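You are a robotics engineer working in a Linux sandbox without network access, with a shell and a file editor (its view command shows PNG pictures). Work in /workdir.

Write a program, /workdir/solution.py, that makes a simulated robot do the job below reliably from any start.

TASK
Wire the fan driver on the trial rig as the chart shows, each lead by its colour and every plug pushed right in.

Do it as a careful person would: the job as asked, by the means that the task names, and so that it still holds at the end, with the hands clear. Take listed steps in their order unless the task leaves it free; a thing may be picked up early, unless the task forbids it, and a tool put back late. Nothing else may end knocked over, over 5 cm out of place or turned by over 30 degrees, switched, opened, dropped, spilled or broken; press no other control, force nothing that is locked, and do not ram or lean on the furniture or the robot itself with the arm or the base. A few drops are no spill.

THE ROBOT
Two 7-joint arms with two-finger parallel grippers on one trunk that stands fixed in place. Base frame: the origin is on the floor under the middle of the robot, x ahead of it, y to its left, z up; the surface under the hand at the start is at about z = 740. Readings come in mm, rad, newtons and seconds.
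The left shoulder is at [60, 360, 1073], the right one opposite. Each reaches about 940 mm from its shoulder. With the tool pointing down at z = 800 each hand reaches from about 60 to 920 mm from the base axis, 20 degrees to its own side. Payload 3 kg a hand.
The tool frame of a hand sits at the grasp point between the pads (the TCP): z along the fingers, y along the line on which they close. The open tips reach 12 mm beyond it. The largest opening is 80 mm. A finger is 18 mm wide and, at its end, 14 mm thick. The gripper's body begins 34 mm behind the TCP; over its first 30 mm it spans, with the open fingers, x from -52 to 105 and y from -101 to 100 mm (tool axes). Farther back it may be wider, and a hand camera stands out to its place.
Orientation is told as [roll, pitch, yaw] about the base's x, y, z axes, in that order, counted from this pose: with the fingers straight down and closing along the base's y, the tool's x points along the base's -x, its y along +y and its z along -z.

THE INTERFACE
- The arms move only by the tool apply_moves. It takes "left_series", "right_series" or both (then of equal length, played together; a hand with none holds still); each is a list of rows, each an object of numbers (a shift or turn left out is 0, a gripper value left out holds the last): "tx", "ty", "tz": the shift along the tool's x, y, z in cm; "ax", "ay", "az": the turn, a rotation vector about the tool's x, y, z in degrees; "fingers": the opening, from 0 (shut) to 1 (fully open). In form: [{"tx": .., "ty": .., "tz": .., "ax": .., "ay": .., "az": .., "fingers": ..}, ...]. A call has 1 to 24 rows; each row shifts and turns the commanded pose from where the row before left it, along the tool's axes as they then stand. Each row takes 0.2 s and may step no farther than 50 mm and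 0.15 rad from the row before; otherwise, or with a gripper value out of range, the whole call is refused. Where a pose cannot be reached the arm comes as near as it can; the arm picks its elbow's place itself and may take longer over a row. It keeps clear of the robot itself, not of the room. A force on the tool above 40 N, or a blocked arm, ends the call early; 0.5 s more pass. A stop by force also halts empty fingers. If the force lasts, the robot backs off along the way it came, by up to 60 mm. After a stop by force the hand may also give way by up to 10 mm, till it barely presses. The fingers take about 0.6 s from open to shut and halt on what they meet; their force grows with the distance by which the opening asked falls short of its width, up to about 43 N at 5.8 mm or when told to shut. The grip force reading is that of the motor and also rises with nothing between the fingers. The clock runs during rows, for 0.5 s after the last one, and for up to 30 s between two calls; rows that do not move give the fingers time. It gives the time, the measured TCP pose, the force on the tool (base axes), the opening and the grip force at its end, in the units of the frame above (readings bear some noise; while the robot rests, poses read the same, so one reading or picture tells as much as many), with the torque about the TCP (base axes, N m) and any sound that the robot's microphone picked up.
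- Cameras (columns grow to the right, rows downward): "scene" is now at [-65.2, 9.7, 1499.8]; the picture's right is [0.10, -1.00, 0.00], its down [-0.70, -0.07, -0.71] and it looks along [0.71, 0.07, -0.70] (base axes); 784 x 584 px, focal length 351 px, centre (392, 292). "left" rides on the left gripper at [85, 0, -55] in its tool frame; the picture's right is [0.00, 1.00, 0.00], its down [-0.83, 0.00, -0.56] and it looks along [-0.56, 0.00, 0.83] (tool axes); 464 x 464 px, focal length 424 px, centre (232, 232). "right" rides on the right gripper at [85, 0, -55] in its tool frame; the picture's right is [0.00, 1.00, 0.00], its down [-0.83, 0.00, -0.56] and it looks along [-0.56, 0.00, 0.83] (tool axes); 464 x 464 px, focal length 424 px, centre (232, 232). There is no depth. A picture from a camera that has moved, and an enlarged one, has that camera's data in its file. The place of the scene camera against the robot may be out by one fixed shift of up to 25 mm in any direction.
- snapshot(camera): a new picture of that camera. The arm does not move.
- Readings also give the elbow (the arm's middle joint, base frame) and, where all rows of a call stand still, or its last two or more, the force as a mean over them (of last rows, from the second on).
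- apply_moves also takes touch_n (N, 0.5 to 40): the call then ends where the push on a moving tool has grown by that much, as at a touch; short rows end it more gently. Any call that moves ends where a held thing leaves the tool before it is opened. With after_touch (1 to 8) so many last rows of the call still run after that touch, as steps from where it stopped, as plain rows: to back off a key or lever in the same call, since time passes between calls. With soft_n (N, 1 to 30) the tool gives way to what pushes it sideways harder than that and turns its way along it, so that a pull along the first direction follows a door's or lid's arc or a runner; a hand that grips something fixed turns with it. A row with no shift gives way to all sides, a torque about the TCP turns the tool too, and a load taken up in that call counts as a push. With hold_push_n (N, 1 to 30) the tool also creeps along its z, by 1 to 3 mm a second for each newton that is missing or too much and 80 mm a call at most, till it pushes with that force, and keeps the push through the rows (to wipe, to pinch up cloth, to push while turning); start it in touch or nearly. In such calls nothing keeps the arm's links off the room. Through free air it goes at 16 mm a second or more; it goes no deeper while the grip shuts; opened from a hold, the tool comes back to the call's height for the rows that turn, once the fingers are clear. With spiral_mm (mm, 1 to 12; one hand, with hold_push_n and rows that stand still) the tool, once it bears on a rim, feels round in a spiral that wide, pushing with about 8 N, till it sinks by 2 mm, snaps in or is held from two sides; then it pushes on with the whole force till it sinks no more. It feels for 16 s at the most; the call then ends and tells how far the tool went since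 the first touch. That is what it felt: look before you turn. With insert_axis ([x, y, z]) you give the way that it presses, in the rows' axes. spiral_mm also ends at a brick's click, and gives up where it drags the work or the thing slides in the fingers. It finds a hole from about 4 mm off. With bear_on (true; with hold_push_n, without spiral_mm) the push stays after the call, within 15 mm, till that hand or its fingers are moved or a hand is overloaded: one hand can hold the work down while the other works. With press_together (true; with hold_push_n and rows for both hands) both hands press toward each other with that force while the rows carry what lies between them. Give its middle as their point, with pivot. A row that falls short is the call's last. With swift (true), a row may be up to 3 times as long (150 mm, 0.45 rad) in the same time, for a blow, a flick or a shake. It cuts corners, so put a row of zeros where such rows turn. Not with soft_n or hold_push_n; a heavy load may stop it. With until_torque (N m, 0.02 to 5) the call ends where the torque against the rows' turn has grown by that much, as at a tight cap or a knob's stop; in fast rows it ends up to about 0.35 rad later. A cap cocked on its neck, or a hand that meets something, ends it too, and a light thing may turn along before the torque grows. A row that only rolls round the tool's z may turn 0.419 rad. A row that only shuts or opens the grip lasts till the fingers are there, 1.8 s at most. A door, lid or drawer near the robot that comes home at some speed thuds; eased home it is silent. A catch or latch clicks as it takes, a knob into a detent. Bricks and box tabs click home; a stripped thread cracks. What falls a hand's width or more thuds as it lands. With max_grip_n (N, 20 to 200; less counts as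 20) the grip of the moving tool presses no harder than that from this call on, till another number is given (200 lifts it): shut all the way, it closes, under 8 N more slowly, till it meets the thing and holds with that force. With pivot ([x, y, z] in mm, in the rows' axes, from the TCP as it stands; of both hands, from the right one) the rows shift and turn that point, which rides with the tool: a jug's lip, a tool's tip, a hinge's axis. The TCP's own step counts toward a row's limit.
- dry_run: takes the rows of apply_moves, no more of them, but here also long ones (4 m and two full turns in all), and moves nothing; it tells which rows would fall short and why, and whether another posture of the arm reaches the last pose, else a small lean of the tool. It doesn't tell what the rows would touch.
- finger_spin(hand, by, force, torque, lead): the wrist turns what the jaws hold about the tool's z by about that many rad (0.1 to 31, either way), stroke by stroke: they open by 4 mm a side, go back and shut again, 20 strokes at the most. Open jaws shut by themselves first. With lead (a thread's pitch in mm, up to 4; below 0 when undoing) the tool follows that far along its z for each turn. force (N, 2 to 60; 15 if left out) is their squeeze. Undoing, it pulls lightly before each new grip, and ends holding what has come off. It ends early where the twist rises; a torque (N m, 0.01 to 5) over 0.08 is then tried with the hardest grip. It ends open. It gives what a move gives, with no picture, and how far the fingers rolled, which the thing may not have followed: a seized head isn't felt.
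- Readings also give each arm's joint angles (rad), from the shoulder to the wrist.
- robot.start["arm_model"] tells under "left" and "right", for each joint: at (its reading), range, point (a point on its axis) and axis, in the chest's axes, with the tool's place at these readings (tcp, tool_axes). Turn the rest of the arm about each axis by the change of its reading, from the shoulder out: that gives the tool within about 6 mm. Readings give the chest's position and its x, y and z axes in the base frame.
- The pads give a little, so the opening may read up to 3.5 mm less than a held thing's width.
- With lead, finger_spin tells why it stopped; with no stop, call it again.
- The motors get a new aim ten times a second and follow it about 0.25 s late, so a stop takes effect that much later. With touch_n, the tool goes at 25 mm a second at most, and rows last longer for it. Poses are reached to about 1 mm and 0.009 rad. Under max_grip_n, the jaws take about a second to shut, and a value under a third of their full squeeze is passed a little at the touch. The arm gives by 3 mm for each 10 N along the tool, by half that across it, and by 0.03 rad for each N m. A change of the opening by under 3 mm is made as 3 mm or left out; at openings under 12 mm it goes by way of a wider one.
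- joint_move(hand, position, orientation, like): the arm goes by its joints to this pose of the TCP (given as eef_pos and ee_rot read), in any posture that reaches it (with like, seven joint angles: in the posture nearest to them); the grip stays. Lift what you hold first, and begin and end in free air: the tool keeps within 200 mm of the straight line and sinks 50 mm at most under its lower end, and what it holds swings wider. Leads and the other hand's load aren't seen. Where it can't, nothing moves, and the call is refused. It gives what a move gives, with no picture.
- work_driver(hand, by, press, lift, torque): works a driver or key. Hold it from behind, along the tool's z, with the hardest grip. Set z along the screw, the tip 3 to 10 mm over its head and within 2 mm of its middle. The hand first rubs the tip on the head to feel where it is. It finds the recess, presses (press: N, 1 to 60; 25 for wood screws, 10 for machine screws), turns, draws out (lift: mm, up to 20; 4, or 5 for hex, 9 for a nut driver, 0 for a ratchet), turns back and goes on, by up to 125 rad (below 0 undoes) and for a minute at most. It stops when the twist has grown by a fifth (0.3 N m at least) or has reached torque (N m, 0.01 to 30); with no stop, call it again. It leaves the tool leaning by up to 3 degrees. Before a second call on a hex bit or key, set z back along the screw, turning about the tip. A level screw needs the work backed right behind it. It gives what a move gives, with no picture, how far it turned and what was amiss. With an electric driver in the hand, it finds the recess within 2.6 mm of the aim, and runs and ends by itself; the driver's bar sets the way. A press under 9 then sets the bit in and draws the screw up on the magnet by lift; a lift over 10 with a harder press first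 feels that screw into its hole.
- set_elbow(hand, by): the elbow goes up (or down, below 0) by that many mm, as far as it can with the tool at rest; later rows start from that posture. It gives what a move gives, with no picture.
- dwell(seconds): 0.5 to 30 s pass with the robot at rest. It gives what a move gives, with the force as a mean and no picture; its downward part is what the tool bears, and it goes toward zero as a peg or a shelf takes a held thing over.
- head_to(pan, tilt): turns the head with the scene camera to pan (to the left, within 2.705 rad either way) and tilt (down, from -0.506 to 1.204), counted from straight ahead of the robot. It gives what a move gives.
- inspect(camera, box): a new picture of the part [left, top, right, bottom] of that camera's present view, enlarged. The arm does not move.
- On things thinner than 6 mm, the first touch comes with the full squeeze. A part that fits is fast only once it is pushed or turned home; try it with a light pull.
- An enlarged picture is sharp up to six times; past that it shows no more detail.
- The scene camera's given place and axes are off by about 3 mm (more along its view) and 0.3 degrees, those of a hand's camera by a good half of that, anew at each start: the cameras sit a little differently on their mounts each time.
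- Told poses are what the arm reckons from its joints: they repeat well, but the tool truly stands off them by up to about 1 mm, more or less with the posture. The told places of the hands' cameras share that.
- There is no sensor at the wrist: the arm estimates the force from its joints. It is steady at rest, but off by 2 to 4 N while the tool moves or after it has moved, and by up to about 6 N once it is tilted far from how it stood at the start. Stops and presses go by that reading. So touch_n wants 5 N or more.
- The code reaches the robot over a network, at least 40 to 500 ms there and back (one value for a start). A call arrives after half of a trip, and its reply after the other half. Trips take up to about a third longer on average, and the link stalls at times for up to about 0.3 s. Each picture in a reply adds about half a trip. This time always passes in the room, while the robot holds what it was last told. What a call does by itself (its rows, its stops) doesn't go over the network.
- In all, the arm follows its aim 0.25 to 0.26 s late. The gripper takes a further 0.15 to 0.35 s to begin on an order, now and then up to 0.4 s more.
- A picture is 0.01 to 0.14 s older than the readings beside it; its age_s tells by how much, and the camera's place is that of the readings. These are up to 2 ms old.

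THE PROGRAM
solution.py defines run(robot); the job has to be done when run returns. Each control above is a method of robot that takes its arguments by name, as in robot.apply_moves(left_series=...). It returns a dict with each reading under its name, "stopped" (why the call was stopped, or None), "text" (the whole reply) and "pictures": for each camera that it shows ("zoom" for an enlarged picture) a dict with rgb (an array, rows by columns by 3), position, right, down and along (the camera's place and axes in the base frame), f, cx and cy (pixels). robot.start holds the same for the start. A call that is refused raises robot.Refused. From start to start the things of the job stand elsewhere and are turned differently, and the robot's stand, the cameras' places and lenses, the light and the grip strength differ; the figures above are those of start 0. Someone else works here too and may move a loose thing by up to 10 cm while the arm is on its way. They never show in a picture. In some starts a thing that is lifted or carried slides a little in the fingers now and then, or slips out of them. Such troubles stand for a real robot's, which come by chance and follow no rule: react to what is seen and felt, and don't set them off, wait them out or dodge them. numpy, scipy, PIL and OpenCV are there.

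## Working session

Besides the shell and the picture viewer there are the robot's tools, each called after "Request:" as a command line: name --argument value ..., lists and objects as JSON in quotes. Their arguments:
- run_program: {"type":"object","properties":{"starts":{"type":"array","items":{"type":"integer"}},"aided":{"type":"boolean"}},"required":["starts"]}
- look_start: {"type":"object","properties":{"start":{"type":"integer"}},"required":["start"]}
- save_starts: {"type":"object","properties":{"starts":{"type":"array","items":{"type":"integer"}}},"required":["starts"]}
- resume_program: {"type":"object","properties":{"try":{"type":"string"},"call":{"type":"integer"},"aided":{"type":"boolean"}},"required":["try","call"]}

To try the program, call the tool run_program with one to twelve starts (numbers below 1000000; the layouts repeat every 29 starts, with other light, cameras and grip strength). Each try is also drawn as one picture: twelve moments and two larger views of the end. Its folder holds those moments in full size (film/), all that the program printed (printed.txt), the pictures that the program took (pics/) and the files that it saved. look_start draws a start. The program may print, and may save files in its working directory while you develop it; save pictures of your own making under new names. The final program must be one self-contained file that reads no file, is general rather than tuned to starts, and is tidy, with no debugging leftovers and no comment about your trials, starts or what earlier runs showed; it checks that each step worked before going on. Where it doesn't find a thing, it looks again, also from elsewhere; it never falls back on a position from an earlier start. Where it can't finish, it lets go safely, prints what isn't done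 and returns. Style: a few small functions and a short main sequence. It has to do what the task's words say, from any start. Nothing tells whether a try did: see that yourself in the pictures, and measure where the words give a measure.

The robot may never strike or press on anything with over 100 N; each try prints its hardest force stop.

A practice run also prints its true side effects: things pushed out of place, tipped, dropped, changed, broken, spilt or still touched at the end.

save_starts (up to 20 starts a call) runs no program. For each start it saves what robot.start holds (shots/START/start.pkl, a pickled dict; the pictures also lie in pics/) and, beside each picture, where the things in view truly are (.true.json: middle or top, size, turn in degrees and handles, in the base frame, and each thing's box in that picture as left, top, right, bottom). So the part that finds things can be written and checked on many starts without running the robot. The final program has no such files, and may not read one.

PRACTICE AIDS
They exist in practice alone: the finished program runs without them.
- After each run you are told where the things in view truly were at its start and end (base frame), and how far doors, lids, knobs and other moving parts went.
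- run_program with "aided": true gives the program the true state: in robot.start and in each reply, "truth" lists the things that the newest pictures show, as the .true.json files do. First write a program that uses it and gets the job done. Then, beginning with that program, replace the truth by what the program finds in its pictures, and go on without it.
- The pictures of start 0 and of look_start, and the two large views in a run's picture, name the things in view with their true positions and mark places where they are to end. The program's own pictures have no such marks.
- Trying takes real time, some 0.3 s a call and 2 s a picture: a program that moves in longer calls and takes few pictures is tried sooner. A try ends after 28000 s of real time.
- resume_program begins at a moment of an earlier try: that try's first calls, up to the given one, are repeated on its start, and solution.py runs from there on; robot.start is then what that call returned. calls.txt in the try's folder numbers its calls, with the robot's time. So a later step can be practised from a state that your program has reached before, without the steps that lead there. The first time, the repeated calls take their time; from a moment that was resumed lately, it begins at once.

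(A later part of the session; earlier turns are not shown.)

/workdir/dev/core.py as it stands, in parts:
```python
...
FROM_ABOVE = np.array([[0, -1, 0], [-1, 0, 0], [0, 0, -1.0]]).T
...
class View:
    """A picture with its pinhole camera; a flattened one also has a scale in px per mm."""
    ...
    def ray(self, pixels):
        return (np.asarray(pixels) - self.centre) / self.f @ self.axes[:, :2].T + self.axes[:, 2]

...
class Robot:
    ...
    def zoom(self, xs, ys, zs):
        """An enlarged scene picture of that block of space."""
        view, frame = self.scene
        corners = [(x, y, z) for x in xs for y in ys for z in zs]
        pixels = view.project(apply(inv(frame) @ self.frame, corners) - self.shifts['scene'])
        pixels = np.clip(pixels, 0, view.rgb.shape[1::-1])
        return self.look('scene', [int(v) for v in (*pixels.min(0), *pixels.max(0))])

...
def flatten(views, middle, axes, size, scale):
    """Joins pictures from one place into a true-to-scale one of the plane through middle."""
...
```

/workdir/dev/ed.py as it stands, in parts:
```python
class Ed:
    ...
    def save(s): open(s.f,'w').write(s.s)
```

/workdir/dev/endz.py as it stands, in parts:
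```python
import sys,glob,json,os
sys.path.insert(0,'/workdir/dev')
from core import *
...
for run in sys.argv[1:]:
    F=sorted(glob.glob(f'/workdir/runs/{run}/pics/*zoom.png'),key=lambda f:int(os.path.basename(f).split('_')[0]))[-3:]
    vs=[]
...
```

```bash
cd /workdir; sed -n 1,430p solution.py
```

```text
"""Wires the fan driver on the trial rig: four coloured leads, eight plugs, as the chart shows.

Lengths are in mm and angles in degrees. Places are given in the rig's frame: x runs into
its front (0 on the face), y to the left from the driver's middle, z up from the floor.
Poses are 4 x 4 matrices; a plug's x axis runs from its boot to its pin.
"""
from collections import Counter, namedtuple
from contextlib import suppress
from itertools import permutations, product

import cv2
import numpy as np
from numpy.linalg import inv, norm
from scipy.ndimage import map_coordinates
from scipy.optimize import minimize
from scipy.spatial.transform import Rotation

BENCH_Z, BENCH_FRONT = 740.0, -305.0
LYING_Z, TRAVEL_Z = BENCH_Z + 7, BENCH_Z + 98
SOCKETS = np.array([[0, y, BENCH_Z + 34] for y in (304, 184.4, 81, 27, -27, -81, -189.7, -309.5)])
BARREL_RADIUS, HALF_BARREL, LEAD_SPAN = 7.0, 13.0, 370.0
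HUES = {'red': (-22, 22), 'yellow': (25, 70), 'green': (90, 160), 'blue': (200, 246)}
PARK = {'left': (450, 490, 1060), 'right': (450, -490, 1060)}
FROM_ABOVE = np.array([[0, -1, 0], [-1, 0, 0], [0, 0, -1.0]]).T
FROM_FRONT = np.array([[0, -1, 0], [0, 0, -1], [1, 0, 0.0]]).T
FINGER_BOX = [112, 224, 352, 464]

Plug = namedtuple('Plug', 'colour pose')
Grip = namedtuple('Grip', 'pose opening gap force')
Bench = namedtuple('Bench', 'loose fitted cables')
Job = namedtuple('Job', 'kind hand plug grip socket')


# ---------------------------------------------------------------- geometry

def pose(place, yaw=0.0, pitch=0.0):
    matrix = np.eye(4)
    matrix[:3, :3] = Rotation.from_euler('ZY', [yaw, pitch], degrees=True).as_matrix()
    matrix[:3, 3] = place
    return matrix


def tool_pose(place, yaw=0.0, tilt=20.0):
    """The fingers point down, leaning forward by tilt."""
    return pose(place, yaw, -tilt) @ np.diag([-1.0, 1, -1, 1])


def apply(matrix, points):
    return np.asarray(points) @ matrix[:3, :3].T + matrix[:3, 3]


def yaw_of(matrix):
    return np.degrees(np.arctan2(matrix[1, 0], matrix[0, 0]))


def pitch_of(matrix):
    return -np.degrees(np.arcsin(matrix[2, 0]))


def apart(one, other):
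    return norm(one[:3, 3] - other[:3, 3])


def raised(tool):
    return pose([0, 0, TRAVEL_Z - tool[2, 3]]) @ tool


def backed(tool, by):
    return tool @ pose([0, 0, -by])


def seat(socket):
    """The pose of a plug that is pushed right into the socket at this place."""
    return pose(socket - [HALF_BARREL, 0, 0])


def meet(origins, rays):
    """The point nearest to all lines, and how far it is off the worst of them."""
    across = [np.eye(3) - np.outer(ray, ray) / (ray @ ray) for ray in rays]
    point = np.linalg.solve(sum(across), sum(a @ o for a, o in zip(across, origins)))
    return point, max(norm(a @ (point - o)) for a, o in zip(across, origins))


# A plug goes in held by the sides of its barrel. If it slides in that grip, it is pressed home
# with a finger on each side of its boot. Where the side grip has no room, the plug is first laid
# down somewhere better, taken from straight above or, close to the rig, by the ends of its barrel.
# It is drawn from under another lead by its pin, and away from the foot of the rig by its own lead.
SIDE_GRIP = Grip(tool_pose([-6.5, 0, 8.5]), 25, (11.5, 14.5), 200)
BOOT_GRIP = Grip(tool_pose([-31, 0, 7]), 25, (7, 11), 200)
TOP_GRIPS = [Grip(tool_pose([0, 0, 9.5], side, 0), 22, (11.5, 15), 30) for side in (0, 180)]
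END_GRIPS = [Grip(tool_pose([0, 0, 0], side + skew, tilt) @ pose([-3, 0, -14]), 37, (23, 29), 20)
             for skew in (0, 8, -8) for tilt in (20, 28) for side in (90, -90)]
PIN_GRIPS = [Grip(tool_pose([24, 0, 9], side, 0), 16, (0.8, 15), 30) for side in (0, 180)]
LEAD_GRIPS = [Grip(tool_pose([0, 0, 5.5], side + skew, 0), 30, (0.8, 8), 20)
              for skew in (0, 25, -25) for side in (0, 180)]


# ---------------------------------------------------------------- the robot

class View:
    """A picture with its pinhole camera; a flattened one also has a scale in px per mm."""

    def __init__(self, rgb, position, axes, f, centre, scale=None):
        self.rgb, self.position, self.axes = rgb, position, axes
        self.f, self.centre, self.scale = f, centre, scale

    def project(self, points):
        local = (np.asarray(points) - self.position) @ self.axes
        return self.centre + self.f * local[..., :2] / np.maximum(local[..., 2:], 1e-3)

    def ray(self, pixels):
        return (np.asarray(pixels) - self.centre) / self.f @ self.axes[:, :2].T + self.axes[:, 2]

    def point(self, pixels):
        return self.position + self.ray(pixels) * self.f / self.scale


class Robot:
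    """The robot's controls and readings in the rig's frame."""

    def __init__(self, robot):
        self.robot, self.reply = robot, robot.start
        self.frame, self.scene = np.eye(4), None
        self.shifts = {camera: np.zeros(3) for camera in ('scene', *PARK)}
        self.aims, self.postures = {hand: self.tool(hand) for hand in PARK}, {}

    def tool(self, hand):
        tool = pose(self.reply[hand + '_eef_pos'])
        tool[:3, :3] = Rotation.from_euler('xyz', self.reply[hand + '_ee_rot']).as_matrix()
        return inv(self.frame) @ tool @ tool_pose([0, 0, 0], tilt=0)

    def aim(self, hand):
        return inv(self.frame) @ self.aims[hand]

    def force(self, hand):
        return self.reply[hand + '_wrist_force'] @ self.frame[:3, :3]

    def holds(self, hand, grip):
        return grip.gap[0] < self.reply[hand + '_finger_gap'] < grip.gap[1]

    def rows(self, hand, goals, step, turn):
        rows, start = [], self.aim(hand)
        for goal in goals:
            change = inv(start) @ goal
            spin = Rotation.from_matrix(change[:3, :3]).as_rotvec(degrees=True)
            count = int(max(norm(change[:3, 3]) / step, norm(spin) / turn)) + 1
            for k in range(count):
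                shift = Rotation.from_rotvec(-spin * k / count, degrees=True).apply(change[:3, 3])
                values = np.r_[shift / 10, spin] / count
                rows.append(dict(zip(('tx', 'ty', 'tz', 'ax', 'ay', 'az'), values.tolist())))
            start = goal
        return rows

    def move(self, hand, *goals, step=45, opening=None, **options):
        """Goes through the poses in straight lines; False if it was stopped or fell short."""
        rows = self.rows(hand, goals, step, 8)
        if opening is not None:
            rows[0]['fingers'] = opening / 80
        for k in range(0, len(rows), 24):
            self.reply = self.robot.apply_moves(**{hand + '_series': rows[k:k + 24]}, **options)
            if self.reply['stopped']:
                break
        short = apart(self.tool(hand), goals[-1]) > 8 + 0.5 * norm(self.force(hand))
        failed = bool(self.reply['stopped']) or short
        self.aims[hand] = self.frame @ (self.tool(hand) if failed else goals[-1])
        return not failed

    def nudge(self, hand, shift, **options):
        return self.move(hand, pose(shift) @ self.aim(hand), **options)

    def settle(self):
        self.reply = self.robot.dwell(seconds=0.5)

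    def true_up(self, hand, goal):
        """Goes on to a pose close by, making up for the arm's lag behind its aim."""
        self.settle()
        self.nudge(hand, goal[:3, 3] - self.tool(hand)[:3, 3])

    def reaches(self, hand, *goals):
        rows = self.rows(hand, goals, 250, 45)
        return 'fall short' not in self.robot.dry_run(**{hand + '_series': rows})['text']

    def fingers(self, hand, opening, **options):
        rows = [{'fingers': opening / 80}]
        self.reply = self.robot.apply_moves(**{hand + '_series': rows}, **options)
        if self.reply['stopped']:
            self.aims[hand] = self.frame @ self.tool(hand)

    def park(self, hand):
        """Takes the hand, and an elbow that has wandered, out of the scene camera's way."""
        arrived = self.move(hand, inv(self.frame) @ tool_pose(PARK[hand], tilt=0))
        now = self.reply[hand + '_elbow'], self.reply[hand + '_joint angles']
        elbow, joints = self.postures.setdefault(hand, now)
        if not arrived or norm(np.subtract(now[0], elbow)) > 60:
            with suppress(self.robot.Refused):
                self.reply = self.robot.joint_move(hand=hand, position=list(PARK[hand]),
                                                   orientation=[0, 0, 0], like=list(joints))
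                self.aims[hand] = self.frame @ self.tool(hand)

    def look(self, camera, box=None):
        if camera != 'scene':
            self.settle()
        if box is None:
            picture = self.robot.snapshot(camera=camera)['pictures'][camera]
        else:
            picture = self.robot.inspect(camera=camera, box=box)['pictures']['zoom']
        position = picture['position'] + self.shifts[camera]
        axes = np.array([picture['right'], picture['down'], picture['along']]).T
        return View(picture['rgb'], apply(inv(self.frame), position), self.frame[:3, :3].T @ axes,
                    picture['f'], np.array([picture['cx'], picture['cy']]) - 0.5)

    def turn_head(self, pan, tilt):
        self.reply = self.robot.head_to(pan=pan, tilt=tilt)
        self.scene = self.look('scene'), self.frame

    def zoom(self, xs, ys, zs):
        """An enlarged scene picture of that block of space."""
        view, frame = self.scene
        corners = [(x, y, z) for x in xs for y in ys for z in zs]
        pixels = view.project(apply(inv(frame) @ self.frame, corners) - self.shifts['scene'])
        pixels = np.clip(pixels, 0, view.rgb.shape[1::-1])
        return self.look('scene', [int(v) for v in (*pixels.min(0), *pixels.max(0))])

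    def bench_views(self):
        return [self.zoom((-330, 50), (y - 225, y + 225), (BENCH_Z,)) for y in (-420, 0, 420)]


# ---------------------------------------------------------------- pictures

def flatten(views, middle, axes, size, scale):
    """Joins pictures from one place into a true-to-scale one of the plane through middle."""
    offset = (np.asarray(middle) - views[0].position) @ axes
    shape = np.multiply(size, scale).astype(int)
    flat = View(np.zeros((*shape[::-1], 3), np.uint8), views[0].position, axes, offset[2] * scale,
                shape / 2 - offset[:2] * scale, scale)
    points, best = flat.point(np.dstack(np.meshgrid(*map(np.arange, shape)))), 0
    for view in views:
        pixels = view.project(points).astype(np.float32)
        margin = np.minimum(pixels, np.subtract(view.rgb.shape[1::-1], 1) - pixels).min(2)
        flat.rgb[margin > best] = cv2.remap(view.rgb, pixels, None, cv2.INTER_LINEAR)[margin > best]
        best = np.maximum(best, margin)
    return flat


def blur(image, sigma):
    return cv2.GaussianBlur(image.astype(np.float32), (0, 0), sigma)


def sample(image, pixels):
    return map_coordinates(image, [pixels[..., 1], pixels[..., 0]], order=1)


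def colour_maps(rgb):
    """How surely, from 0 to 1, each pixel has each lead's colour."""
    hue, saturation, value = cv2.split(cv2.cvtColor(blur(rgb, 0.7) / 255, cv2.COLOR_RGB2HSV))
    strength = np.interp(saturation, [0.2, 0.37, 0.47, 0.65], [0, 0.7, 0.7, 1])
    strength *= np.clip(saturation * value / 0.08 - 0.5, 0, 1)
    return {colour: strength * ((hue - low) % 360 < high - low) for colour, (low, high) in HUES.items()}


def colour_masks(rgb):
    return {colour: strength > 0.62 for colour, strength in colour_maps(rgb).items()}


def uncovered(strength, flat):
    """A map of one colour, filled in where another lead lies across it."""
    size = int(5 * flat.scale) * 2 + 1
    disc = cv2.getStructuringElement(cv2.MORPH_ELLIPSE, (size, size))
    others = blur(sum(colour_masks(flat.rgb).values()) * (strength == 0), 1.5 * flat.scale) > 0.2
    return np.where(others, cv2.morphologyEx(strength, cv2.MORPH_CLOSE, disc), strength)


def find_holes(flat, least):
    """Dark holes in light rings: their places on the flattened plane, the clearest first."""
    grey = np.log(blur(flat.rgb.mean(2), 0.5 * flat.scale + 0.3) + 25)
    around = [cv2.warpAffine(grey, np.c_[np.eye(2), 4.6 * flat.scale * np.r_[np.cos(a), np.sin(a)]],
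                             grey.shape[::-1]) for a in np.arange(8) * np.pi / 4]
    depth = np.min(around, 0) - grey
    count, labels = cv2.connectedComponents((depth > least).astype(np.uint8))
    holes = []
    for label in range(1, count):
        rows, columns = np.nonzero(labels == label)
        weights = depth[rows, columns] - least
        holes.append((weights.sum(), flat.point(weights @ np.c_[columns, rows] / weights.sum())))
    return [place for _, place in sorted(holes, key=lambda hole: -hole[0])]


def find_sockets(flat):
    """The eight holes that are spaced like the rig's sockets, or None."""
    holes = np.array(find_holes(flat, 0.12))
    length = SOCKETS[0, 1] - SOCKETS[-1, 1]
    best, sockets = 25, None
    for left, right in permutations(holes, 2):
        if left[1] > right[1] and abs(norm(left - right) / length - 1) < 0.06:
            expected = right + np.outer(SOCKETS[:, 1] - SOCKETS[-1, 1], left - right) / length
            misses = norm(expected[:, None] - holes, axis=2)
            if np.minimum(misses.min(1), 8).sum() < best:
                best = np.minimum(misses.min(1), 8).sum()
                sockets = np.where(misses.min(1)[:, None] < 4, holes[misses.argmin(1)], expected)
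    return sockets


def read_wiring(view):
    """The colours of the eight wires where they leave the chart's boxes, from left to right."""
    flat = flatten([view], (180, 0, BENCH_Z + 230), FROM_FRONT, (900, 360), 1)
    labels = sum(k * mask for k, mask in enumerate(colour_masks(flat.rgb).values(), 1))
    votes = Counter()
    for slope in np.arange(-0.3, 0.3, 0.02):
        shear = np.array([[1, 0, 0], [slope, 1, -450 * slope]])
        for row in cv2.warpAffine(labels.astype(np.uint8), shear, (900, 360), flags=cv2.INTER_NEAREST):
            edges = np.flatnonzero(np.diff(row, prepend=0, append=0))
            wires = [row[a] for a, b in zip(edges, edges[1:]) if row[a] and 2 <= b - a <= 10]
            for k in range(len(wires) - 7):
                if sorted(wires[k:k + 8]) == [1, 1, 2, 2, 3, 3, 4, 4]:
                    votes[tuple(list(HUES)[wire - 1] for wire in wires[k:k + 8])] += 1
    ranked = votes.most_common(2) + [(None, 0)] * 2
    return ranked[0][0] if ranked[0][1] >= 2 * ranked[1][1] + 10 else None


def match(view, mask, plug_pose):
    """How well a plug in this pose explains the mask: up to 1 for its outline, 0.3 for its boot."""
    turn = np.arange(16) * np.pi / 8
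    rims = [np.c_[np.full(16, x), BARREL_RADIUS * np.cos(turn), BARREL_RADIUS * np.sin(turn)]
            for x in (-HALF_BARREL, HALF_BARREL)]
    hull = cv2.convexHull(view.project(apply(plug_pose, np.vstack(rims))).astype(np.float32))[:, 0]
    hull = np.vstack([hull, hull[:1]])
    along = np.r_[0, np.cumsum(norm(np.diff(hull, axis=0), axis=1))]
    outline = np.c_[tuple(np.interp(np.arange(64) / 64 * along[-1], along, c) for c in hull.T)]
    outward = np.multiply.outer([0.03, 0.07, 0.13, 0.22, 0.35], outline - outline.mean(0))
    boot = view.project(apply(plug_pose, [(x, y, 0) for x in (-17, -20, -23) for y in (-2, 2)]))
    contrast = sample(mask, outline - outward) - sample(mask, outline + outward)
    return contrast.mean() + 0.3 * sample(mask, boot).mean()


def fit_plug(seen, guess, free):
    """Fits the free ones of x, y, z, yaw and pitch to (view, map) pairs: the pose, its match."""
    def posed(values):
        change = np.zeros(5)
        change[list(free)] = values
        return pose(guess[:3, 3] + change[:3], *([yaw_of(guess), pitch_of(guess)] + 3 * change[3:]))

    def misfit(values):
        return -np.mean([match(view, mask, posed(values)) for view, mask in seen])

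    values = np.zeros(len(free))
    for size in (2.5, 0.8):
        simplex = values + size * np.eye(len(free) + 1, len(free), -1)
        values = minimize(misfit, values, method='Nelder-Mead',
                          options=dict(initial_simplex=simplex, xatol=0.05, fatol=1e-3)).x
    return posed(values), -misfit(values)


def best_fit(seen, guesses, free):
    return max((fit_plug(seen, guess, free) for guess in guesses), key=lambda fit: fit[1])


def find_leads(flat):
    """Loose plugs, the clearest first, and each lead's points in a picture of the bench top."""
    plugs, cables = [], {}
    pixels = np.dstack(np.meshgrid(*map(np.arange, flat.rgb.shape[1::-1])))
    x = flat.point(pixels)[..., 0]
    square = np.ones((int(34 * flat.scale) | 1,) * 2, np.uint8)
    for colour, mask in colour_masks(flat.rgb).items():
        wide = cv2.dilate(cv2.morphologyEx(mask.astype(np.uint8), cv2.MORPH_OPEN, square), square)
        mask = mask & (x < -2) & (x > BENCH_FRONT) & (wide == 0)
        cables[colour] = flat.point(pixels[mask][::3])
        mask = uncovered(mask.astype(np.uint8), flat)
        density, seen = blur(mask, 5 * flat.scale), [(flat, blur(mask, 0.6 * flat.scale))]
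        for _ in range(4):
            _, peak, _, pixel = cv2.minMaxLoc(density)
            if peak < 0.55:
                break
            guesses = sorted((pose(flat.point(pixel), yaw) for yaw in range(0, 360, 20)),
                             key=lambda guess: -match(*seen[0], guess))
            opposite = guesses[0] @ pose([0, 0, 0], 180)
            found, score = best_fit(seen, (*guesses[:2], opposite), (0, 1, 3))
            if score > 0.65:
                plugs.append((score, Plug(colour, found)))
            cv2.circle(density, pixel, int(25 * flat.scale), 0, -1)
    return [plug for _, plug in sorted(plugs, key=lambda found: -found[0])], cables


def seen_from_above(views, plug, scale):
    """The plug's surroundings with a map of the most vivid part of its colour there."""
    flat = flatten(views, plug.pose[:3, 3], FROM_ABOVE, (100, 100), scale)
    chroma = np.ptp(blur(flat.rgb, 0.7), axis=2) * (colour_maps(flat.rgb)[plug.colour] > 0)
    vivid = np.clip(chroma / max(np.percentile(chroma, 98.5), 30) / 0.3 - 1.1, 0, 1)
    return flat, blur(uncovered(vivid, flat), scale / 2)


def seen_in_hand(view, colour):
    """The view with its map of that colour, closed over the dark reflections on a barrel."""
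    strength = colour_maps(view.rgb)[colour]
    closed = cv2.morphologyEx(strength, cv2.MORPH_CLOSE, np.ones((55, 1)))
    return view, blur(np.where(blur(view.rgb.min(2), 1.5) < 110, closed, strength), 2.5)


# ---------------------------------------------------------------- finding things

def lines_to_holes(view, socket, within):
    """Lines of sight to the two clearest holes near a socket that no lead hides in part."""
    flat = flatten([view], socket, FROM_FRONT, (2 * within + 20,) * 2, 4)
    leads = blur(sum(colour_masks(flat.rgb).values()), 0.7 * flat.scale)
    ring = 5 * np.array([(0, np.cos(a), np.sin(a)) for a in np.arange(12) * np.pi / 6])
    return [(view.position, hole - view.position) for hole in find_holes(flat, 0.25)[:2]
            if sample(leads, flat.project(hole + ring)).max() < 0.5]


def sight_socket(robot, hand, socket, within, box=None):
    """Looks at a socket from both sides: its place and the last picture, or None. The distance is
    the least sure part of a sighting, so it is corrected by the socket's known height."""
    earlier, play = [], within / 10
    for count, side in enumerate((28, -28, 39, -39, 12, -12)):
        if not robot.move(hand, tool_pose([-46 - within, socket[1] + side, TRAVEL_Z]), step=30):
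            return None
        view = robot.look(hand, box)
        lines = lines_to_holes(view, socket, within)
        for new, old in product(lines, earlier):
            place, miss = meet(*zip(new, old))
            high, ray = place[2] - socket[2], new[1] + old[1]
            if (miss < 0.7 and norm(new[0] - old[0]) > 25 and norm(place - socket) < within
                    and abs(high) < play + count):
                return place - ray / ray[2] * (high - np.clip(high, -play, play)), view
        earlier += lines
    return None


def locate_rig(robot):
    """Finds the rig with the scene camera, then exactly with the hands, and trues up the cameras."""
    for pan, ahead in ((0, 860), (0.25, 860), (-0.25, 860), (0, 660), (0, 1000)):
```

```bash
cd /workdir; sed -n 431,900p solution.py
```

```text
        robot.frame = pose([ahead, 400 * pan, 0])
        robot.turn_head(pan, 0.85)
        flat = flatten(robot.bench_views(), (-140, 0, SOCKETS[0, 2]), FROM_ABOVE, (1260, 340), 1)
        rough = find_sockets(flat)
        if rough is None:
            continue
        rough, camera = apply(robot.frame, rough), apply(robot.frame, flat.position)
        along = np.polyfit(SOCKETS[:, 1], rough, 1)[0]
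        yaw = np.degrees(np.arctan2(-along[0], along[1]))
        robot.frame = pose(rough.mean(0), yaw) @ pose(-SOCKETS.mean(0))
        offsets = []
        for hand, socket in (('left', SOCKETS[0]), ('right', SOCKETS[-1])):
            sighted = sight_socket(robot, hand, socket, 55)
            offsets += [sighted[0] - socket] if sighted else []
            robot.park(hand)
        if len(offsets) == 2 and norm((offsets[0] - offsets[1])[:2]) < 16:
            robot.frame = robot.frame @ pose(np.mean(offsets, 0) * [1, 1, 0])
            robot.shifts = {hand: offset * [0, 0, -1] for hand, offset in zip(PARK, offsets)}
            robot.shifts['scene'] = meet(apply(robot.frame, SOCKETS), rough - camera)[0] - camera
            return True
    return False


def read_chart(robot):
    """The colour that each socket takes, from left to right, or None."""
    for y in (0, 120, -120):
        wiring = read_wiring(robot.zoom((180,), (y - 330, y + 330), (BENCH_Z + 70, BENCH_Z + 380)))
        if wiring:
            return wiring
    for hand, y in (('left', 60), ('right', -60)):
        robot.move(hand, tool_pose([-170, y, BENCH_Z + 330], tilt=40))
        wiring = read_wiring(robot.look(hand))
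        robot.park(hand)
        if wiring:
            return wiring
    return None


def fitted_plugs(views, wiring):
    """The plugs that stand in their sockets, by socket number."""
    fitted = {}
    for k, colour in enumerate(wiring):
        home = seat(SOCKETS[k])
        found, score = fit_plug([seen_from_above(views, Plug(colour, home), 2)], home, (0, 1))
        if score > 0.75 and abs(found[1, 3] - home[1, 3]) < 3 and apart(found, home) < 10:
            fitted[k] = Plug(colour, found)
    return fitted


def looks_at_bench(robot):
    """Pictures of the bench: from the scene camera, then, as long as asked for, from the hands."""
    yield robot.bench_views()
    for hand, side in (('left', 1), ('right', -1)):
        views = []
        for y in (480, 280, 80):
            robot.move(hand, tool_pose([-110, side * y, BENCH_Z + 280], tilt=-15))
            views.append([robot.look(hand)])
        robot.park(hand)
        yield from views


def survey(robot, wiring):
    """Where all plugs and leads are."""
    fitted, plugs, cables = {}, [], {}
    for views in looks_at_bench(robot):
        fitted = fitted_plugs(views, wiring) | fitted
        found, points = find_leads(flatten(views, (-150, 0, LYING_Z), FROM_ABOVE, (1260, 340), 1))
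        for new in found:
            if all(apart(new.pose, old.pose) > 20 for old in plugs if old.colour == new.colour):
                plugs.append(new)
        cables = cables or points
        wanted = Counter(colour for k, colour in enumerate(wiring) if k not in fitted)
        loose = [p for colour in HUES for p in [p for p in plugs if p.colour == colour][:wanted[colour]]]
        if len(loose) + len(fitted) == len(wiring):
            break
    return Bench(loose, fitted, cables)


# ---------------------------------------------------------------- planning

def clearance(tool, opening, balls):
    """The least distance between the hand and obstacles given as rows of x, y, z, radius."""
    half = opening / 2
    parts = np.array([[(-21, 0, -100), (21, 101, -34)],             # body
                      [(-52, 0, -80), (-20, 22, -41)],              # block
                      [(70, 0, -74), (106, 17, -44)],               # camera
                      [(-10, half, -34), (10, half + 24, -14)],     # knuckles
                      [(-9, half, -14), (9, half + 14, 12)]])       # finger ends
    local = apply(inv(tool), balls[:, :3])[:, None]
    local[..., 1] = abs(local[..., 1])
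    outside = np.maximum(parts[:, 0] - local, local - parts[:, 1])
    distance = norm(np.maximum(outside, 0), axis=2) + np.minimum(outside.max(2), 0)
    return (distance.min(1) - balls[:, 3]).min(initial=99)


def rig_balls():
    """The rig's front, its top and the taller parts behind the front."""
    profile = [(0, z) for z in range(10, 74, 7)] + [(10, 73)] + [(20, z) for z in range(73, 120, 7)]
    return np.array([(x, y, BENCH_Z + z, 0) for x, z in profile for y in range(-360, 361, 8)], float)


def plug_balls(plugs):
    balls = np.array([(-20, 0, 0, 4), (-7, 0, 0, 8), (0, 0, 0, 8), (7, 0, 0, 8), (18, 0, 0, 3)], float)
    return np.vstack([balls[:0]] + [np.c_[apply(plug.pose, balls[:, :3]), balls[:, 3]] for plug in plugs])


def hard_things(bench, plug):
    others = [other for other in (*bench.loose, *bench.fitted.values()) if other is not plug]
    return np.vstack([rig_balls(), plug_balls(others)])


def lead_gap(bench, plug, back, front, side):
    """How far other leads keep from a rectangle on the bench, given in the plug's axes."""
    points = np.vstack([points for colour, points in bench.cables.items() if colour != plug.colour])
    x, y, _ = apply(inv(plug.pose), points).T
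    return np.max([back - x, x - front, abs(y) - side], axis=0).min(initial=99)


def finger_room(bench, plug):
    """How far other leads keep from the fingers' places and from running under the barrel."""
    return min(lead_gap(bench, plug, -16, 0, 24), 3 * lead_gap(bench, plug, -24, 24, 12))


def is_covered(bench, plug):
    return lead_gap(bench, plug, -24, 10, 2.5) < 0


def other_end(bench, plug):
    return next((other for other in (*bench.loose, *bench.fitted.values())
                 if other.colour == plug.colour and other is not plug), plug)


def socket_for(bench, plug, wiring):
    """A lead's left plug goes into its left socket."""
    free = [k for k, colour in enumerate(wiring) if colour == plug.colour and k not in bench.fitted]
    return free[0] if plug.pose[1, 3] > other_end(bench, plug).pose[1, 3] else free[-1]


def hands_for(y):
    return ('left', 'right') if y > 0 else ('right', 'left')


def shortfall(plug):
    """How far a plug in its socket stands out from being home."""
    return -HALF_BARREL - plug.pose[0, 3]


def is_home(bench, socket):
    return socket in bench.fitted and shortfall(bench.fitted[socket]) < 1.7


def insertion(robot, kind, plug, socket):
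    """The job of getting this plug home in the socket, if a hand can do it."""
    grip = BOOT_GRIP if kind == 'press' else SIDE_GRIP
    take, put = plug.pose @ grip.pose, seat(SOCKETS[socket]) @ grip.pose
    for hand in hands_for(apply(robot.frame @ plug.pose, [100, 0, 0])[1]):
        if robot.reaches(hand, raised(take), take, raised(put), pose([12, 0, 0]) @ put):
            return Job(kind, hand, plug, grip, socket)
    return None


def holds_on_lead(bench, plug):
    """Places where the plug's lead can be gripped, as if a plug lay there, the best first."""
    points, trail, holds = bench.cables[plug.colour], [apply(plug.pose, [-25, 0, 0])], []
    for reach in range(40, 400, 15):
        ring = points[abs(norm(points - plug.pose[:3, 3], axis=1) - reach) < 3]
        if len(ring):
            nearest = ring[norm(ring - trail[-1], axis=1).argmin()]
            trail.append(ring[norm(ring - nearest, axis=1) < 7].mean(0))
    for before, place, after in zip(trail, trail[1:], trail[2:]):
        hold = Plug(plug.colour, pose(place, np.degrees(np.arctan2(*(before - after)[1::-1]))))
        holds.append((apart(hold.pose, plug.pose) - 20 * min(lead_gap(bench, hold, -12, 12, 30), 0), hold))
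    return [hold for _, hold in sorted(holds, key=lambda hold: hold[0])]


def relocation(robot, bench, plug, attempt):
    """The job of getting this plug to a better place, if a hand can do it."""
    ways = [('draw', plug, grip) for grip in PIN_GRIPS if is_covered(bench, plug)]
    ways += [('move', plug, grip) for grip in TOP_GRIPS + END_GRIPS]
    if plug.pose[0, 3] > -100 or attempt > 2:
        drags = [('drag', hold, grip) for hold in holds_on_lead(bench, plug) for grip in LEAD_GRIPS]
        ways = drags + ways if attempt % 2 else ways + drags
    hard = hard_things(bench, plug)
    for kind, thing, grip in ways:
        take = thing.pose @ grip.pose
        if abs(yaw_of(take @ tool_pose([0, 0, 0], tilt=0))) < 115 and clearance(take, grip.opening, hard) > 2:
            for hand in hands_for(apply(robot.frame, take[:3, 3])[1]):
                if robot.reaches(hand, raised(take), take):
                    return Job(kind, hand, thing, grip, None)
    return None


def choices_for(bench, plug, socket, tries):
    """What can be done with a loose plug, as pairs of cost and kind. Plugs too near the rig are
    moved first; inner ones go in before outer ones, and no lead is to come down on a plug."""
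    take, far_end = plug.pose @ SIDE_GRIP.pose, other_end(bench, plug).pose
    inserts, moves, covered = tries[socket, 'insert'], tries[socket, 'move'], is_covered(bench, plug)
    if clearance(take, SIDE_GRIP.opening, rig_balls()) < 4:
        return [(200 * moves + 600 * covered - 3 * plug.pose[0, 3] - 1000, 'move')]
    pull = max(0, apart(seat(SOCKETS[socket]), far_end) - apart(plug.pose, far_end))
    cost = abs(plug.pose[1, 3]) + pull + 600 * covered
    if clearance(take, SIDE_GRIP.opening, hard_things(bench, plug)) < 2:
        return [(cost + 400 * moves + 200, 'move')]
    y, inward = SOCKETS[socket, 1], np.sign(far_end[1, 3] - SOCKETS[socket, 1])
    buries = any(-70 < inward * (other.pose[1, 3] - y) < 135 and other.pose[0, 3] > -225
                 for other in bench.loose if other.colour != plug.colour)
    tangled = finger_room(bench, plug) < 1 or covered
    return [(cost + 300 * inserts + 400 * buries + 1100 * tangled, 'insert'),
            (cost + 400 * moves - 200 * inserts + (200 if tangled else 800), 'move')]


def next_job(robot, bench, wiring, tries):
    """The cheapest job that a hand can do. A plug that is in, but not home, is pressed again, and if
    that does not help, pulled and put in anew."""
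    choices = []
    for socket, plug in bench.fitted.items():
        if not is_home(bench, socket) and tries[socket, 'press'] < 3:
            jammed = shortfall(plug) > 2.5 and tries[socket, 'press'] > tries[socket, 'pull']
            choices.append((-9000, 'pull' if jammed else 'press', plug, socket))
    for plug in bench.loose:
        socket = socket_for(bench, plug, wiring)
        choices += [(cost, kind, plug, socket) for cost, kind in choices_for(bench, plug, socket, tries)]
    for _, kind, plug, socket in sorted(choices, key=lambda choice: choice[0]):
        job = (relocation(robot, bench, plug, tries[socket, kind]) if kind == 'move'
               else insertion(robot, kind, plug, socket))
        if job:
            tries[socket, kind] += 1
            return job
    return None


def free_spots(bench, plug):
    """Places to lay the plug down where it can be taken by its sides, with its lead neither taut nor
    slack enough to loop, the best first. A plug that points away from the rig is turned back
    further, since its lead will spring."""
    far_end, hard, spots = other_end(bench, plug).pose, hard_things(bench, plug), []
    yaw = np.clip(170 - abs(yaw_of(plug.pose)), 55, 85)
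    for x, dy in product(np.arange(-128, BENCH_FRONT + 45, -12), np.arange(-150, 151, 15)):
        y = plug.pose[1, 3] + dy
        spot = pose([x, y, LYING_Z], yaw if y > far_end[1, 3] else -yaw)
        tail = apply(spot, [(-length, 0, 0) for length in range(40, 141, 20)])
        room = min(finger_room(bench, Plug(plug.colour, spot)) - 4,
                   norm(hard[:, None, :3] - tail, axis=2).min() - 20,
                   clearance(spot @ SIDE_GRIP.pose, SIDE_GRIP.opening, hard) - 10, 14)
        stretch = apart(spot, far_end) - max(apart(plug.pose, far_end), LEAD_SPAN)
        effort = 0.6 * apart(spot, plug.pose) + 1.5 * abs(yaw_of(inv(spot) @ plug.pose))
        cost = effort + 4 * max(stretch + 10, 0) + 0.7 * abs(stretch) - 10 * room + 300 * (abs(y) > 520)
        spots.append((cost, spot))
    return [spot for _, spot in sorted(spots, key=lambda spot: spot[0])]


# ---------------------------------------------------------------- handling

def look_closely(robot, job):
    """Measures the plug, which its lead may tip onto its pin, from the hand that is to take it;
    None if it is no longer there."""
    hand, plug, grip = job.hand, job.plug, job.grip
    if not robot.move(hand, raised(plug.pose @ grip.pose), opening=grip.opening):
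        return None
    if job.kind == 'drag':
        return plug.pose
    flat, mask = seen_from_above([robot.look(hand)], plug, 3)
    guesses = [plug.pose] + [other.pose for other in find_leads(flat)[0] if other.colour == plug.colour
                             and abs(yaw_of(inv(other.pose) @ plug.pose)) < 60]
    fits = [fit_plug([(flat, mask)], guess @ pose([0, 0, pitch / 5], 0, pitch), (0, 1, 3))
            for guess in guesses for pitch in ((0, 8, 16, 25) if job.kind == 'insert' else (0,))]
    found, score = max(fits, key=lambda fit: fit[1] - 0.007 * pitch_of(fit[0]))
    return found if score > 0.65 and apart(found, plug.pose) < 25 else None


def take(robot, job, plug_pose):
    """Comes down on the plug and closes the hand; True if it holds the plug."""
    hand, grip, goal = job.hand, job.grip, plug_pose @ job.grip.pose
    if clearance(goal, grip.opening, rig_balls()) < -3:
        return False
    robot.move(hand, backed(goal, 55))
    if robot.move(hand, goal, step=4, touch_n=8):
        robot.true_up(hand, goal)
    if apart(robot.tool(hand), goal) > 6:
        return False
    robot.fingers(hand, 0, max_grip_n=grip.force)
    return robot.holds(hand, grip)


def shed(robot, hand):
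    """Gives slack to a lead that hangs on a finger and tips it off, low over the bench."""
    low = tool_pose([-100, robot.tool(hand)[1, 3], TRAVEL_Z - 25])
    rolled = [low @ pose([0, 0, 0], 90, roll) @ pose([0, 0, 0], -90) for roll in (40, -40)]
    robot.move(hand, raised(low), low, *rolled, low, step=15)


def let_go(robot, job):
    """Opens the hand, opens it wide just above the plug and draws it far back along the fingers."""
    hand = job.hand
    robot.fingers(hand, job.grip.opening)
    robot.move(hand, backed(robot.tool(hand), 22), step=8, touch_n=10)
    if clearance(robot.tool(hand), 75, rig_balls()) > 0:
        robot.fingers(hand, 75)
    for pull in (12, 16, 24):
        robot.move(hand, backed(robot.tool(hand), 150), step=25, touch_n=pull)
        if not robot.reply['stopped']:
            break
        shed(robot, hand)


def lift(robot, job):
    if job.kind == 'pull' and not robot.nudge(job.hand, [-25, 0, 0], step=2):
        return False
    clear = backed(robot.tool(job.hand), 40)
    return robot.move(job.hand, clear, raised(clear), step=15) and robot.holds(job.hand, job.grip)


def lay_down(robot, job, bench):
    """Carries the plug to a free spot, or back if a lead catches on the way, and sets it down."""
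    hand, grip = job.hand, job.grip
    goals = (spot @ grip.pose for spot in free_spots(bench, job.plug)[:30])
    goal = next((goal for goal in goals if robot.reaches(hand, raised(goal), goal)), None)
    if goal is None or not robot.move(hand, raised(goal), step=20, touch_n=12):
        goal = job.plug.pose @ grip.pose
    if robot.holds(hand, grip) and robot.move(hand, raised(goal), pose([0, 0, 20]) @ goal, step=20):
        robot.move(hand, pose([0, 0, 2]) @ goal, step=3, touch_n=8)


def slide(robot, job, bench):
    """Pulls a plug low over the bench: pin first from under a lead, or by its lead from the rig."""
    ahead, hard = job.plug.pose[:3, 0], hard_things(bench, job.plug)
    shift, height = (60 * ahead, 5) if job.kind == 'draw' else (-65 * (ahead + [1, 0, 0]), 22)
    start = goal = pose([0, 0, height]) @ robot.aim(job.hand)
    for share in np.linspace(0.1, 1, 10):
        further = pose(share * shift) @ start
        if clearance(further, 5, hard) < 2 or further[0, 3] < BENCH_FRONT + 35:
            break
        goal = further
    robot.move(job.hand, start, goal, step=5, touch_n=10)


def push(robot, hand, limit):
    """Pushes straight in, up to x = limit at most. A side load would jam the pin, so the hand gives
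    way to it, and wiggles where the plug sticks. Tells whether the plug clicked, and whether it
    gave way to a light push, as a pin does that has found its hole."""
    rest, force, clicked, stuck, light = robot.force(hand), np.zeros(3), False, 0, []
    while stuck < 10 and robot.tool(hand)[0, 3] < limit:
        shift = np.clip([(28 + force[0]) / 3.2, *0.25 * force[1:]], [-1, -1, -1], [3, 1, 1])
        shift[1:] *= force[0] < -7
        if force[0] < -23:
            shift[1:] += 1.5 * np.array([np.sin(2.4 * stuck), np.cos(2.4 * stuck)])
            stuck += 1
        if not robot.nudge(hand, shift):
            break
        force = robot.force(hand) - rest
        if clicked and force[0] < -17:
            break
        clicked = clicked or 'snap' in str(robot.reply.get('heard'))
        light += [robot.tool(hand)[0, 3]] if -19 < force[0] < -4 else []
    robot.nudge(hand, [robot.tool(hand)[0, 3] + 1 - robot.aim(hand)[0, 3], 0, 0], step=4)
    return clicked, np.ptp(light or [0]) > 1.5


def press(robot, hand, plug_pose):
    """Pushes on the back of the barrel of a plug that stands in its socket."""
    goal = plug_pose @ BOOT_GRIP.pose
    robot.fingers(hand, BOOT_GRIP.opening)
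    if robot.move(hand, goal, step=5, touch_n=10):
        robot.true_up(hand, goal)
        robot.fingers(hand, np.mean(BOOT_GRIP.gap))
        push(robot, hand, goal[0, 3] + 20)


def plug_in(robot, job):
    """Measures the socket and the plug in the hand, lines them up and pushes the plug home."""
    hand = job.hand
    for _ in range(2):
        sighted = sight_socket(robot, hand, SOCKETS[job.socket], 12, FINGER_BOX)
        if sighted is None or not robot.holds(hand, job.grip):
            return False
        place, view = sighted
        tool = robot.tool(hand)
        guesses = [tool @ inv(job.grip.pose) @ pose([0, 0, z], 0, pitch)
                   for z in (-2, 1) for pitch in (-8, 0, 8)]
        held, score = best_fit([seen_in_hand(view, job.plug.colour)], guesses, (1, 2, 4))
        goal = seat(place) @ inv(held) @ tool
        if score < 0.7 or abs(pitch_of(held)) > 12 or clearance(goal, 13, rig_balls()) < -2:
            return False
        robot.move(hand, pose([-26, 0, 0]) @ goal, step=15)
        for distance in (21, 16):
            robot.true_up(hand, pose([-distance, 0, 0]) @ goal)
        clicked, entered = push(robot, hand, goal[0, 3] + 4)
        if entered and not clicked:
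            press(robot, hand, seat(np.array([place[0] - 4, robot.tool(hand)[1, 3], place[2]])))
        if entered or clicked:
            return True
        robot.move(hand, pose([-35, 0, 0]) @ goal, step=10)
    return False


def do_job(robot, job, bench):
    found = look_closely(robot, job)
    if found is None:
        return
    if job.kind == 'press':
        robot.move(job.hand, backed(found @ job.grip.pose, 25))
        press(robot, job.hand, found)
    elif take(robot, job, found):
        if job.kind in ('draw', 'drag'):
            slide(robot, job, bench)
        elif lift(robot, job) and (job.kind == 'move' or not plug_in(robot, job)):
            lay_down(robot, job, bench)
    let_go(robot, job)


def run(robot):
    robot = Robot(robot)
    for hand in PARK:
        robot.park(hand)
    if not locate_rig(robot):
        print('Not done: the trial rig was not found.')
        return
    wiring = read_chart(robot)
    if wiring is None:
        print('Not done: the chart could not be read.')
        return
    tries = Counter()
    bench = survey(robot, wiring)
    while sum(tries.values()) < 40 and (job := next_job(robot, bench, wiring, tries)):
        do_job(robot, job, bench)
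        robot.park(job.hand)
        bench = survey(robot, wiring)
    for k, colour in enumerate(wiring):
        if not is_home(bench, k):
            print(f'Not done: the {colour} plug is not home in socket {k + 1} from the left.')
```

View /workdir/runs/042_start143/film.png

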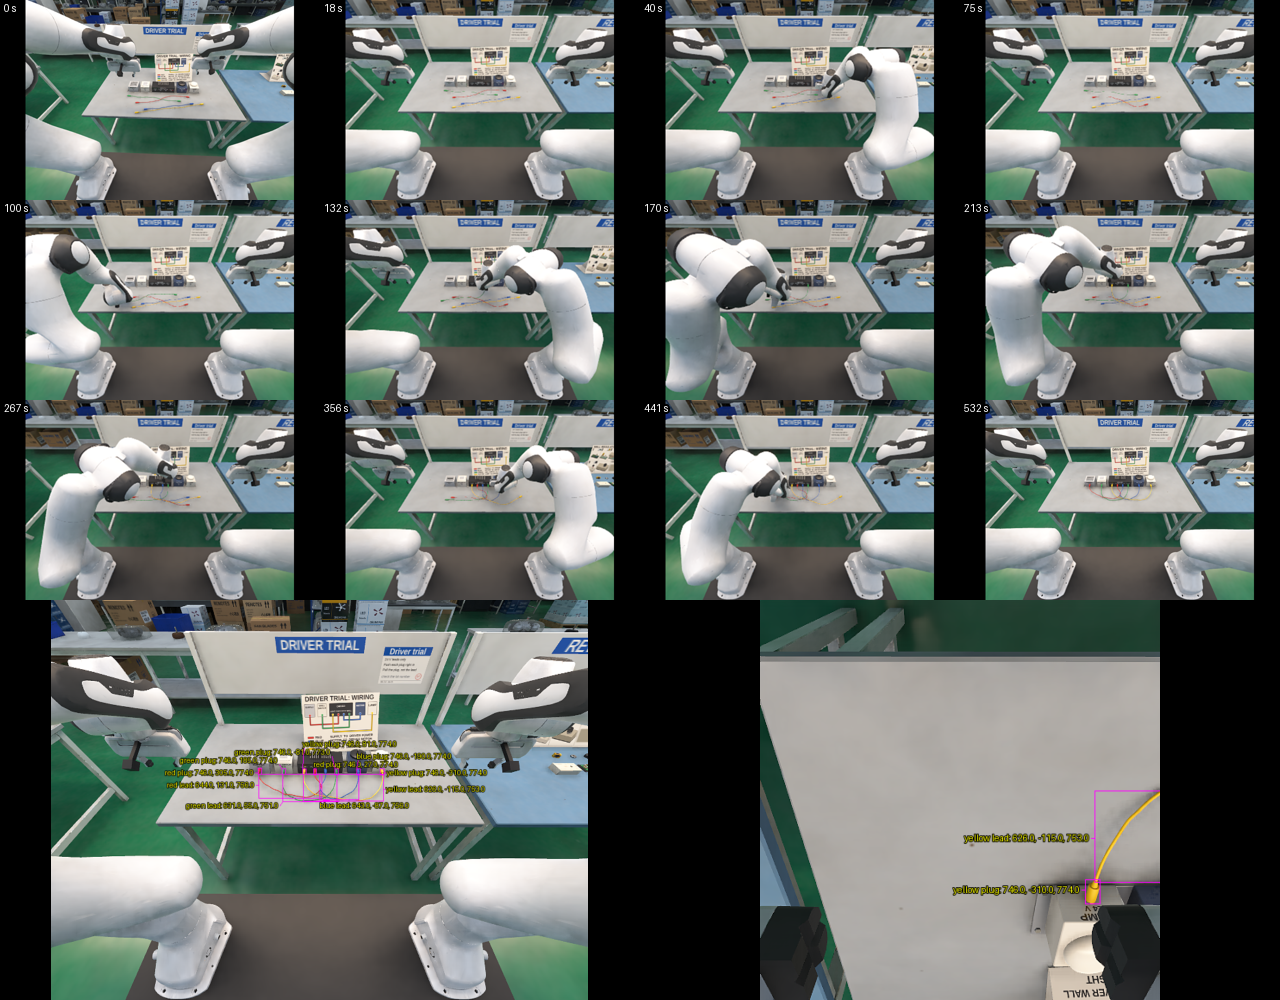

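View /workdir/runs/042_start144/film.png

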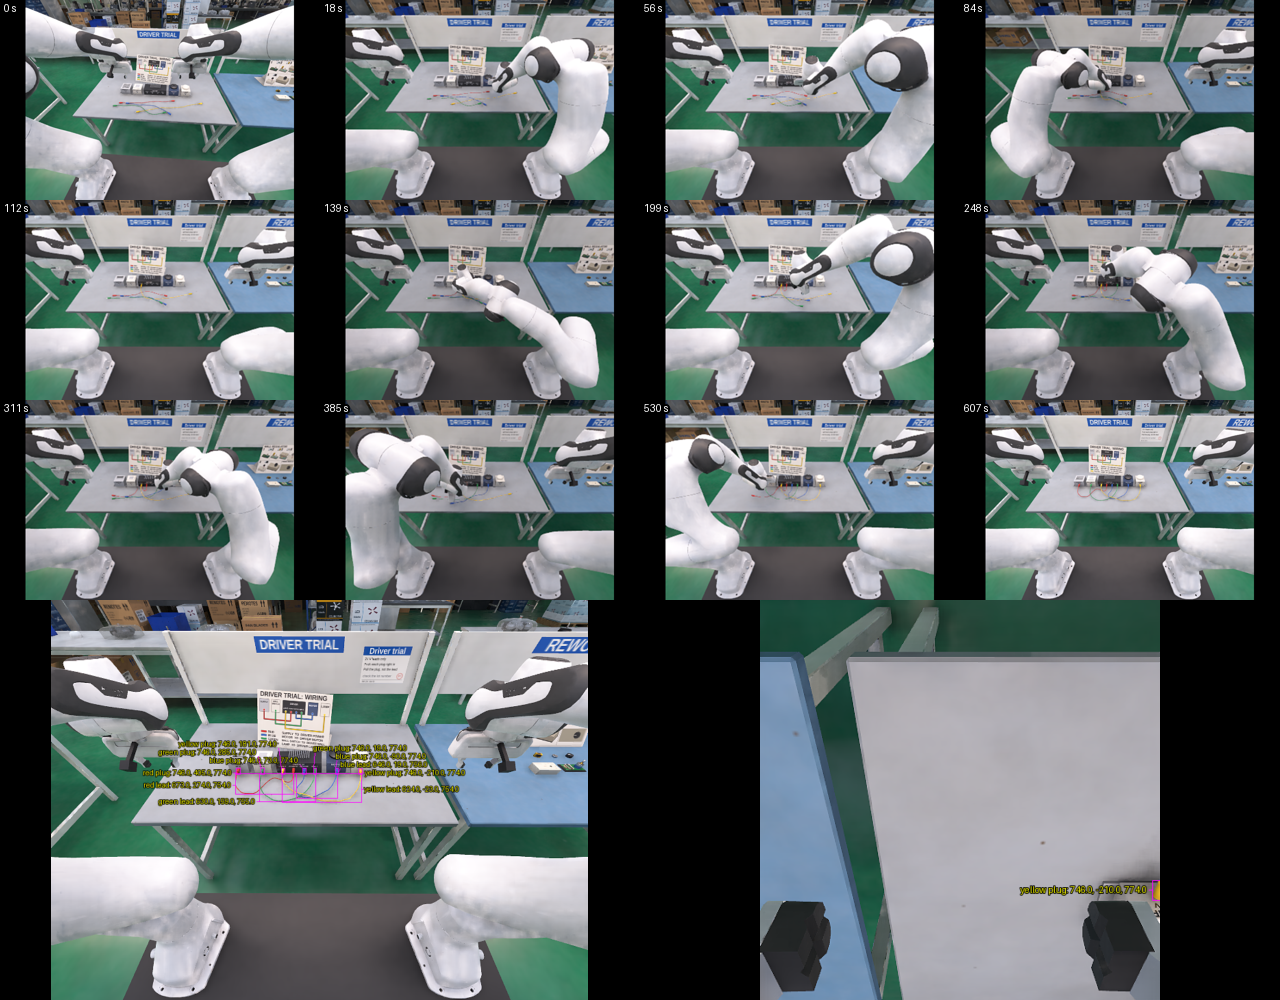

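```bash
cd /workdir; cat > dev/confirm.py <<'EOF'
import sys,glob,json,os
sys.path.insert(0,'/workdir/dev')
from core import *
from PIL import Image
def load(f):
    j=json.load(open(f[:-4]+'.json'))
    return View(np.array(Image.open(f).convert('RGB')),np.array(j['position']),np.array([j['right'],j['down'],j['along']]).T,j['f'],np.array([j['cx'],j['cy']])-.5)
rows=[]
for run in sys.argv[2:]:
    F=sorted(glob.glob(f'/workdir/runs/{run}/pics/*zoom.png'),key=lambda f:int(os.path.basename(f).split('_')[0]))
    Z=[load(f) for f in F]
    cam=Z[-1].position
    vs=Z[-3:]
    v=vs[1]; r=v.ray(np.array(v.rgb.shape[1::-1])/2); c=v.position+r*(740-v.position[2])/r[2]
    im=flatten(vs,(c[0]+145,c[1],774),FROM_ABOVE,(720,130),2).rgb.copy()
    cv2.putText(im,run[4:],(5,250),0,0.8,(255,0,255),2)
    scene=[z for z in Z if norm(z.position-cam)<1]
    ch=scene[3].rgb; ch=cv2.resize(ch,(int(ch.shape[1]*260/ch.shape[0]),260),interpolation=cv2.INTER_AREA)
    pad=np.zeros((260,540,3),np.uint8); w=min(540,ch.shape[1]); pad[:,:w]=ch[:,:w]
    rows.append(np.hstack([im,pad]))
Image.fromarray(np.vstack(rows)).save(sys.argv[1])
EOF
python3 dev/confirm.py dev/b1.png $(ls runs | grep ^042 | head -6); python3 dev/confirm.py dev/b2.png $(ls runs | grep ^042 | tail -6); ls -la dev/b1.png dev/b2.png
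```

```text
-rw-r--r-- 1 agent agent 2952866 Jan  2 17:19 dev/b1.png
-rw-r--r-- 1 agent agent 3062815 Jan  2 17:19 dev/b2.png
```

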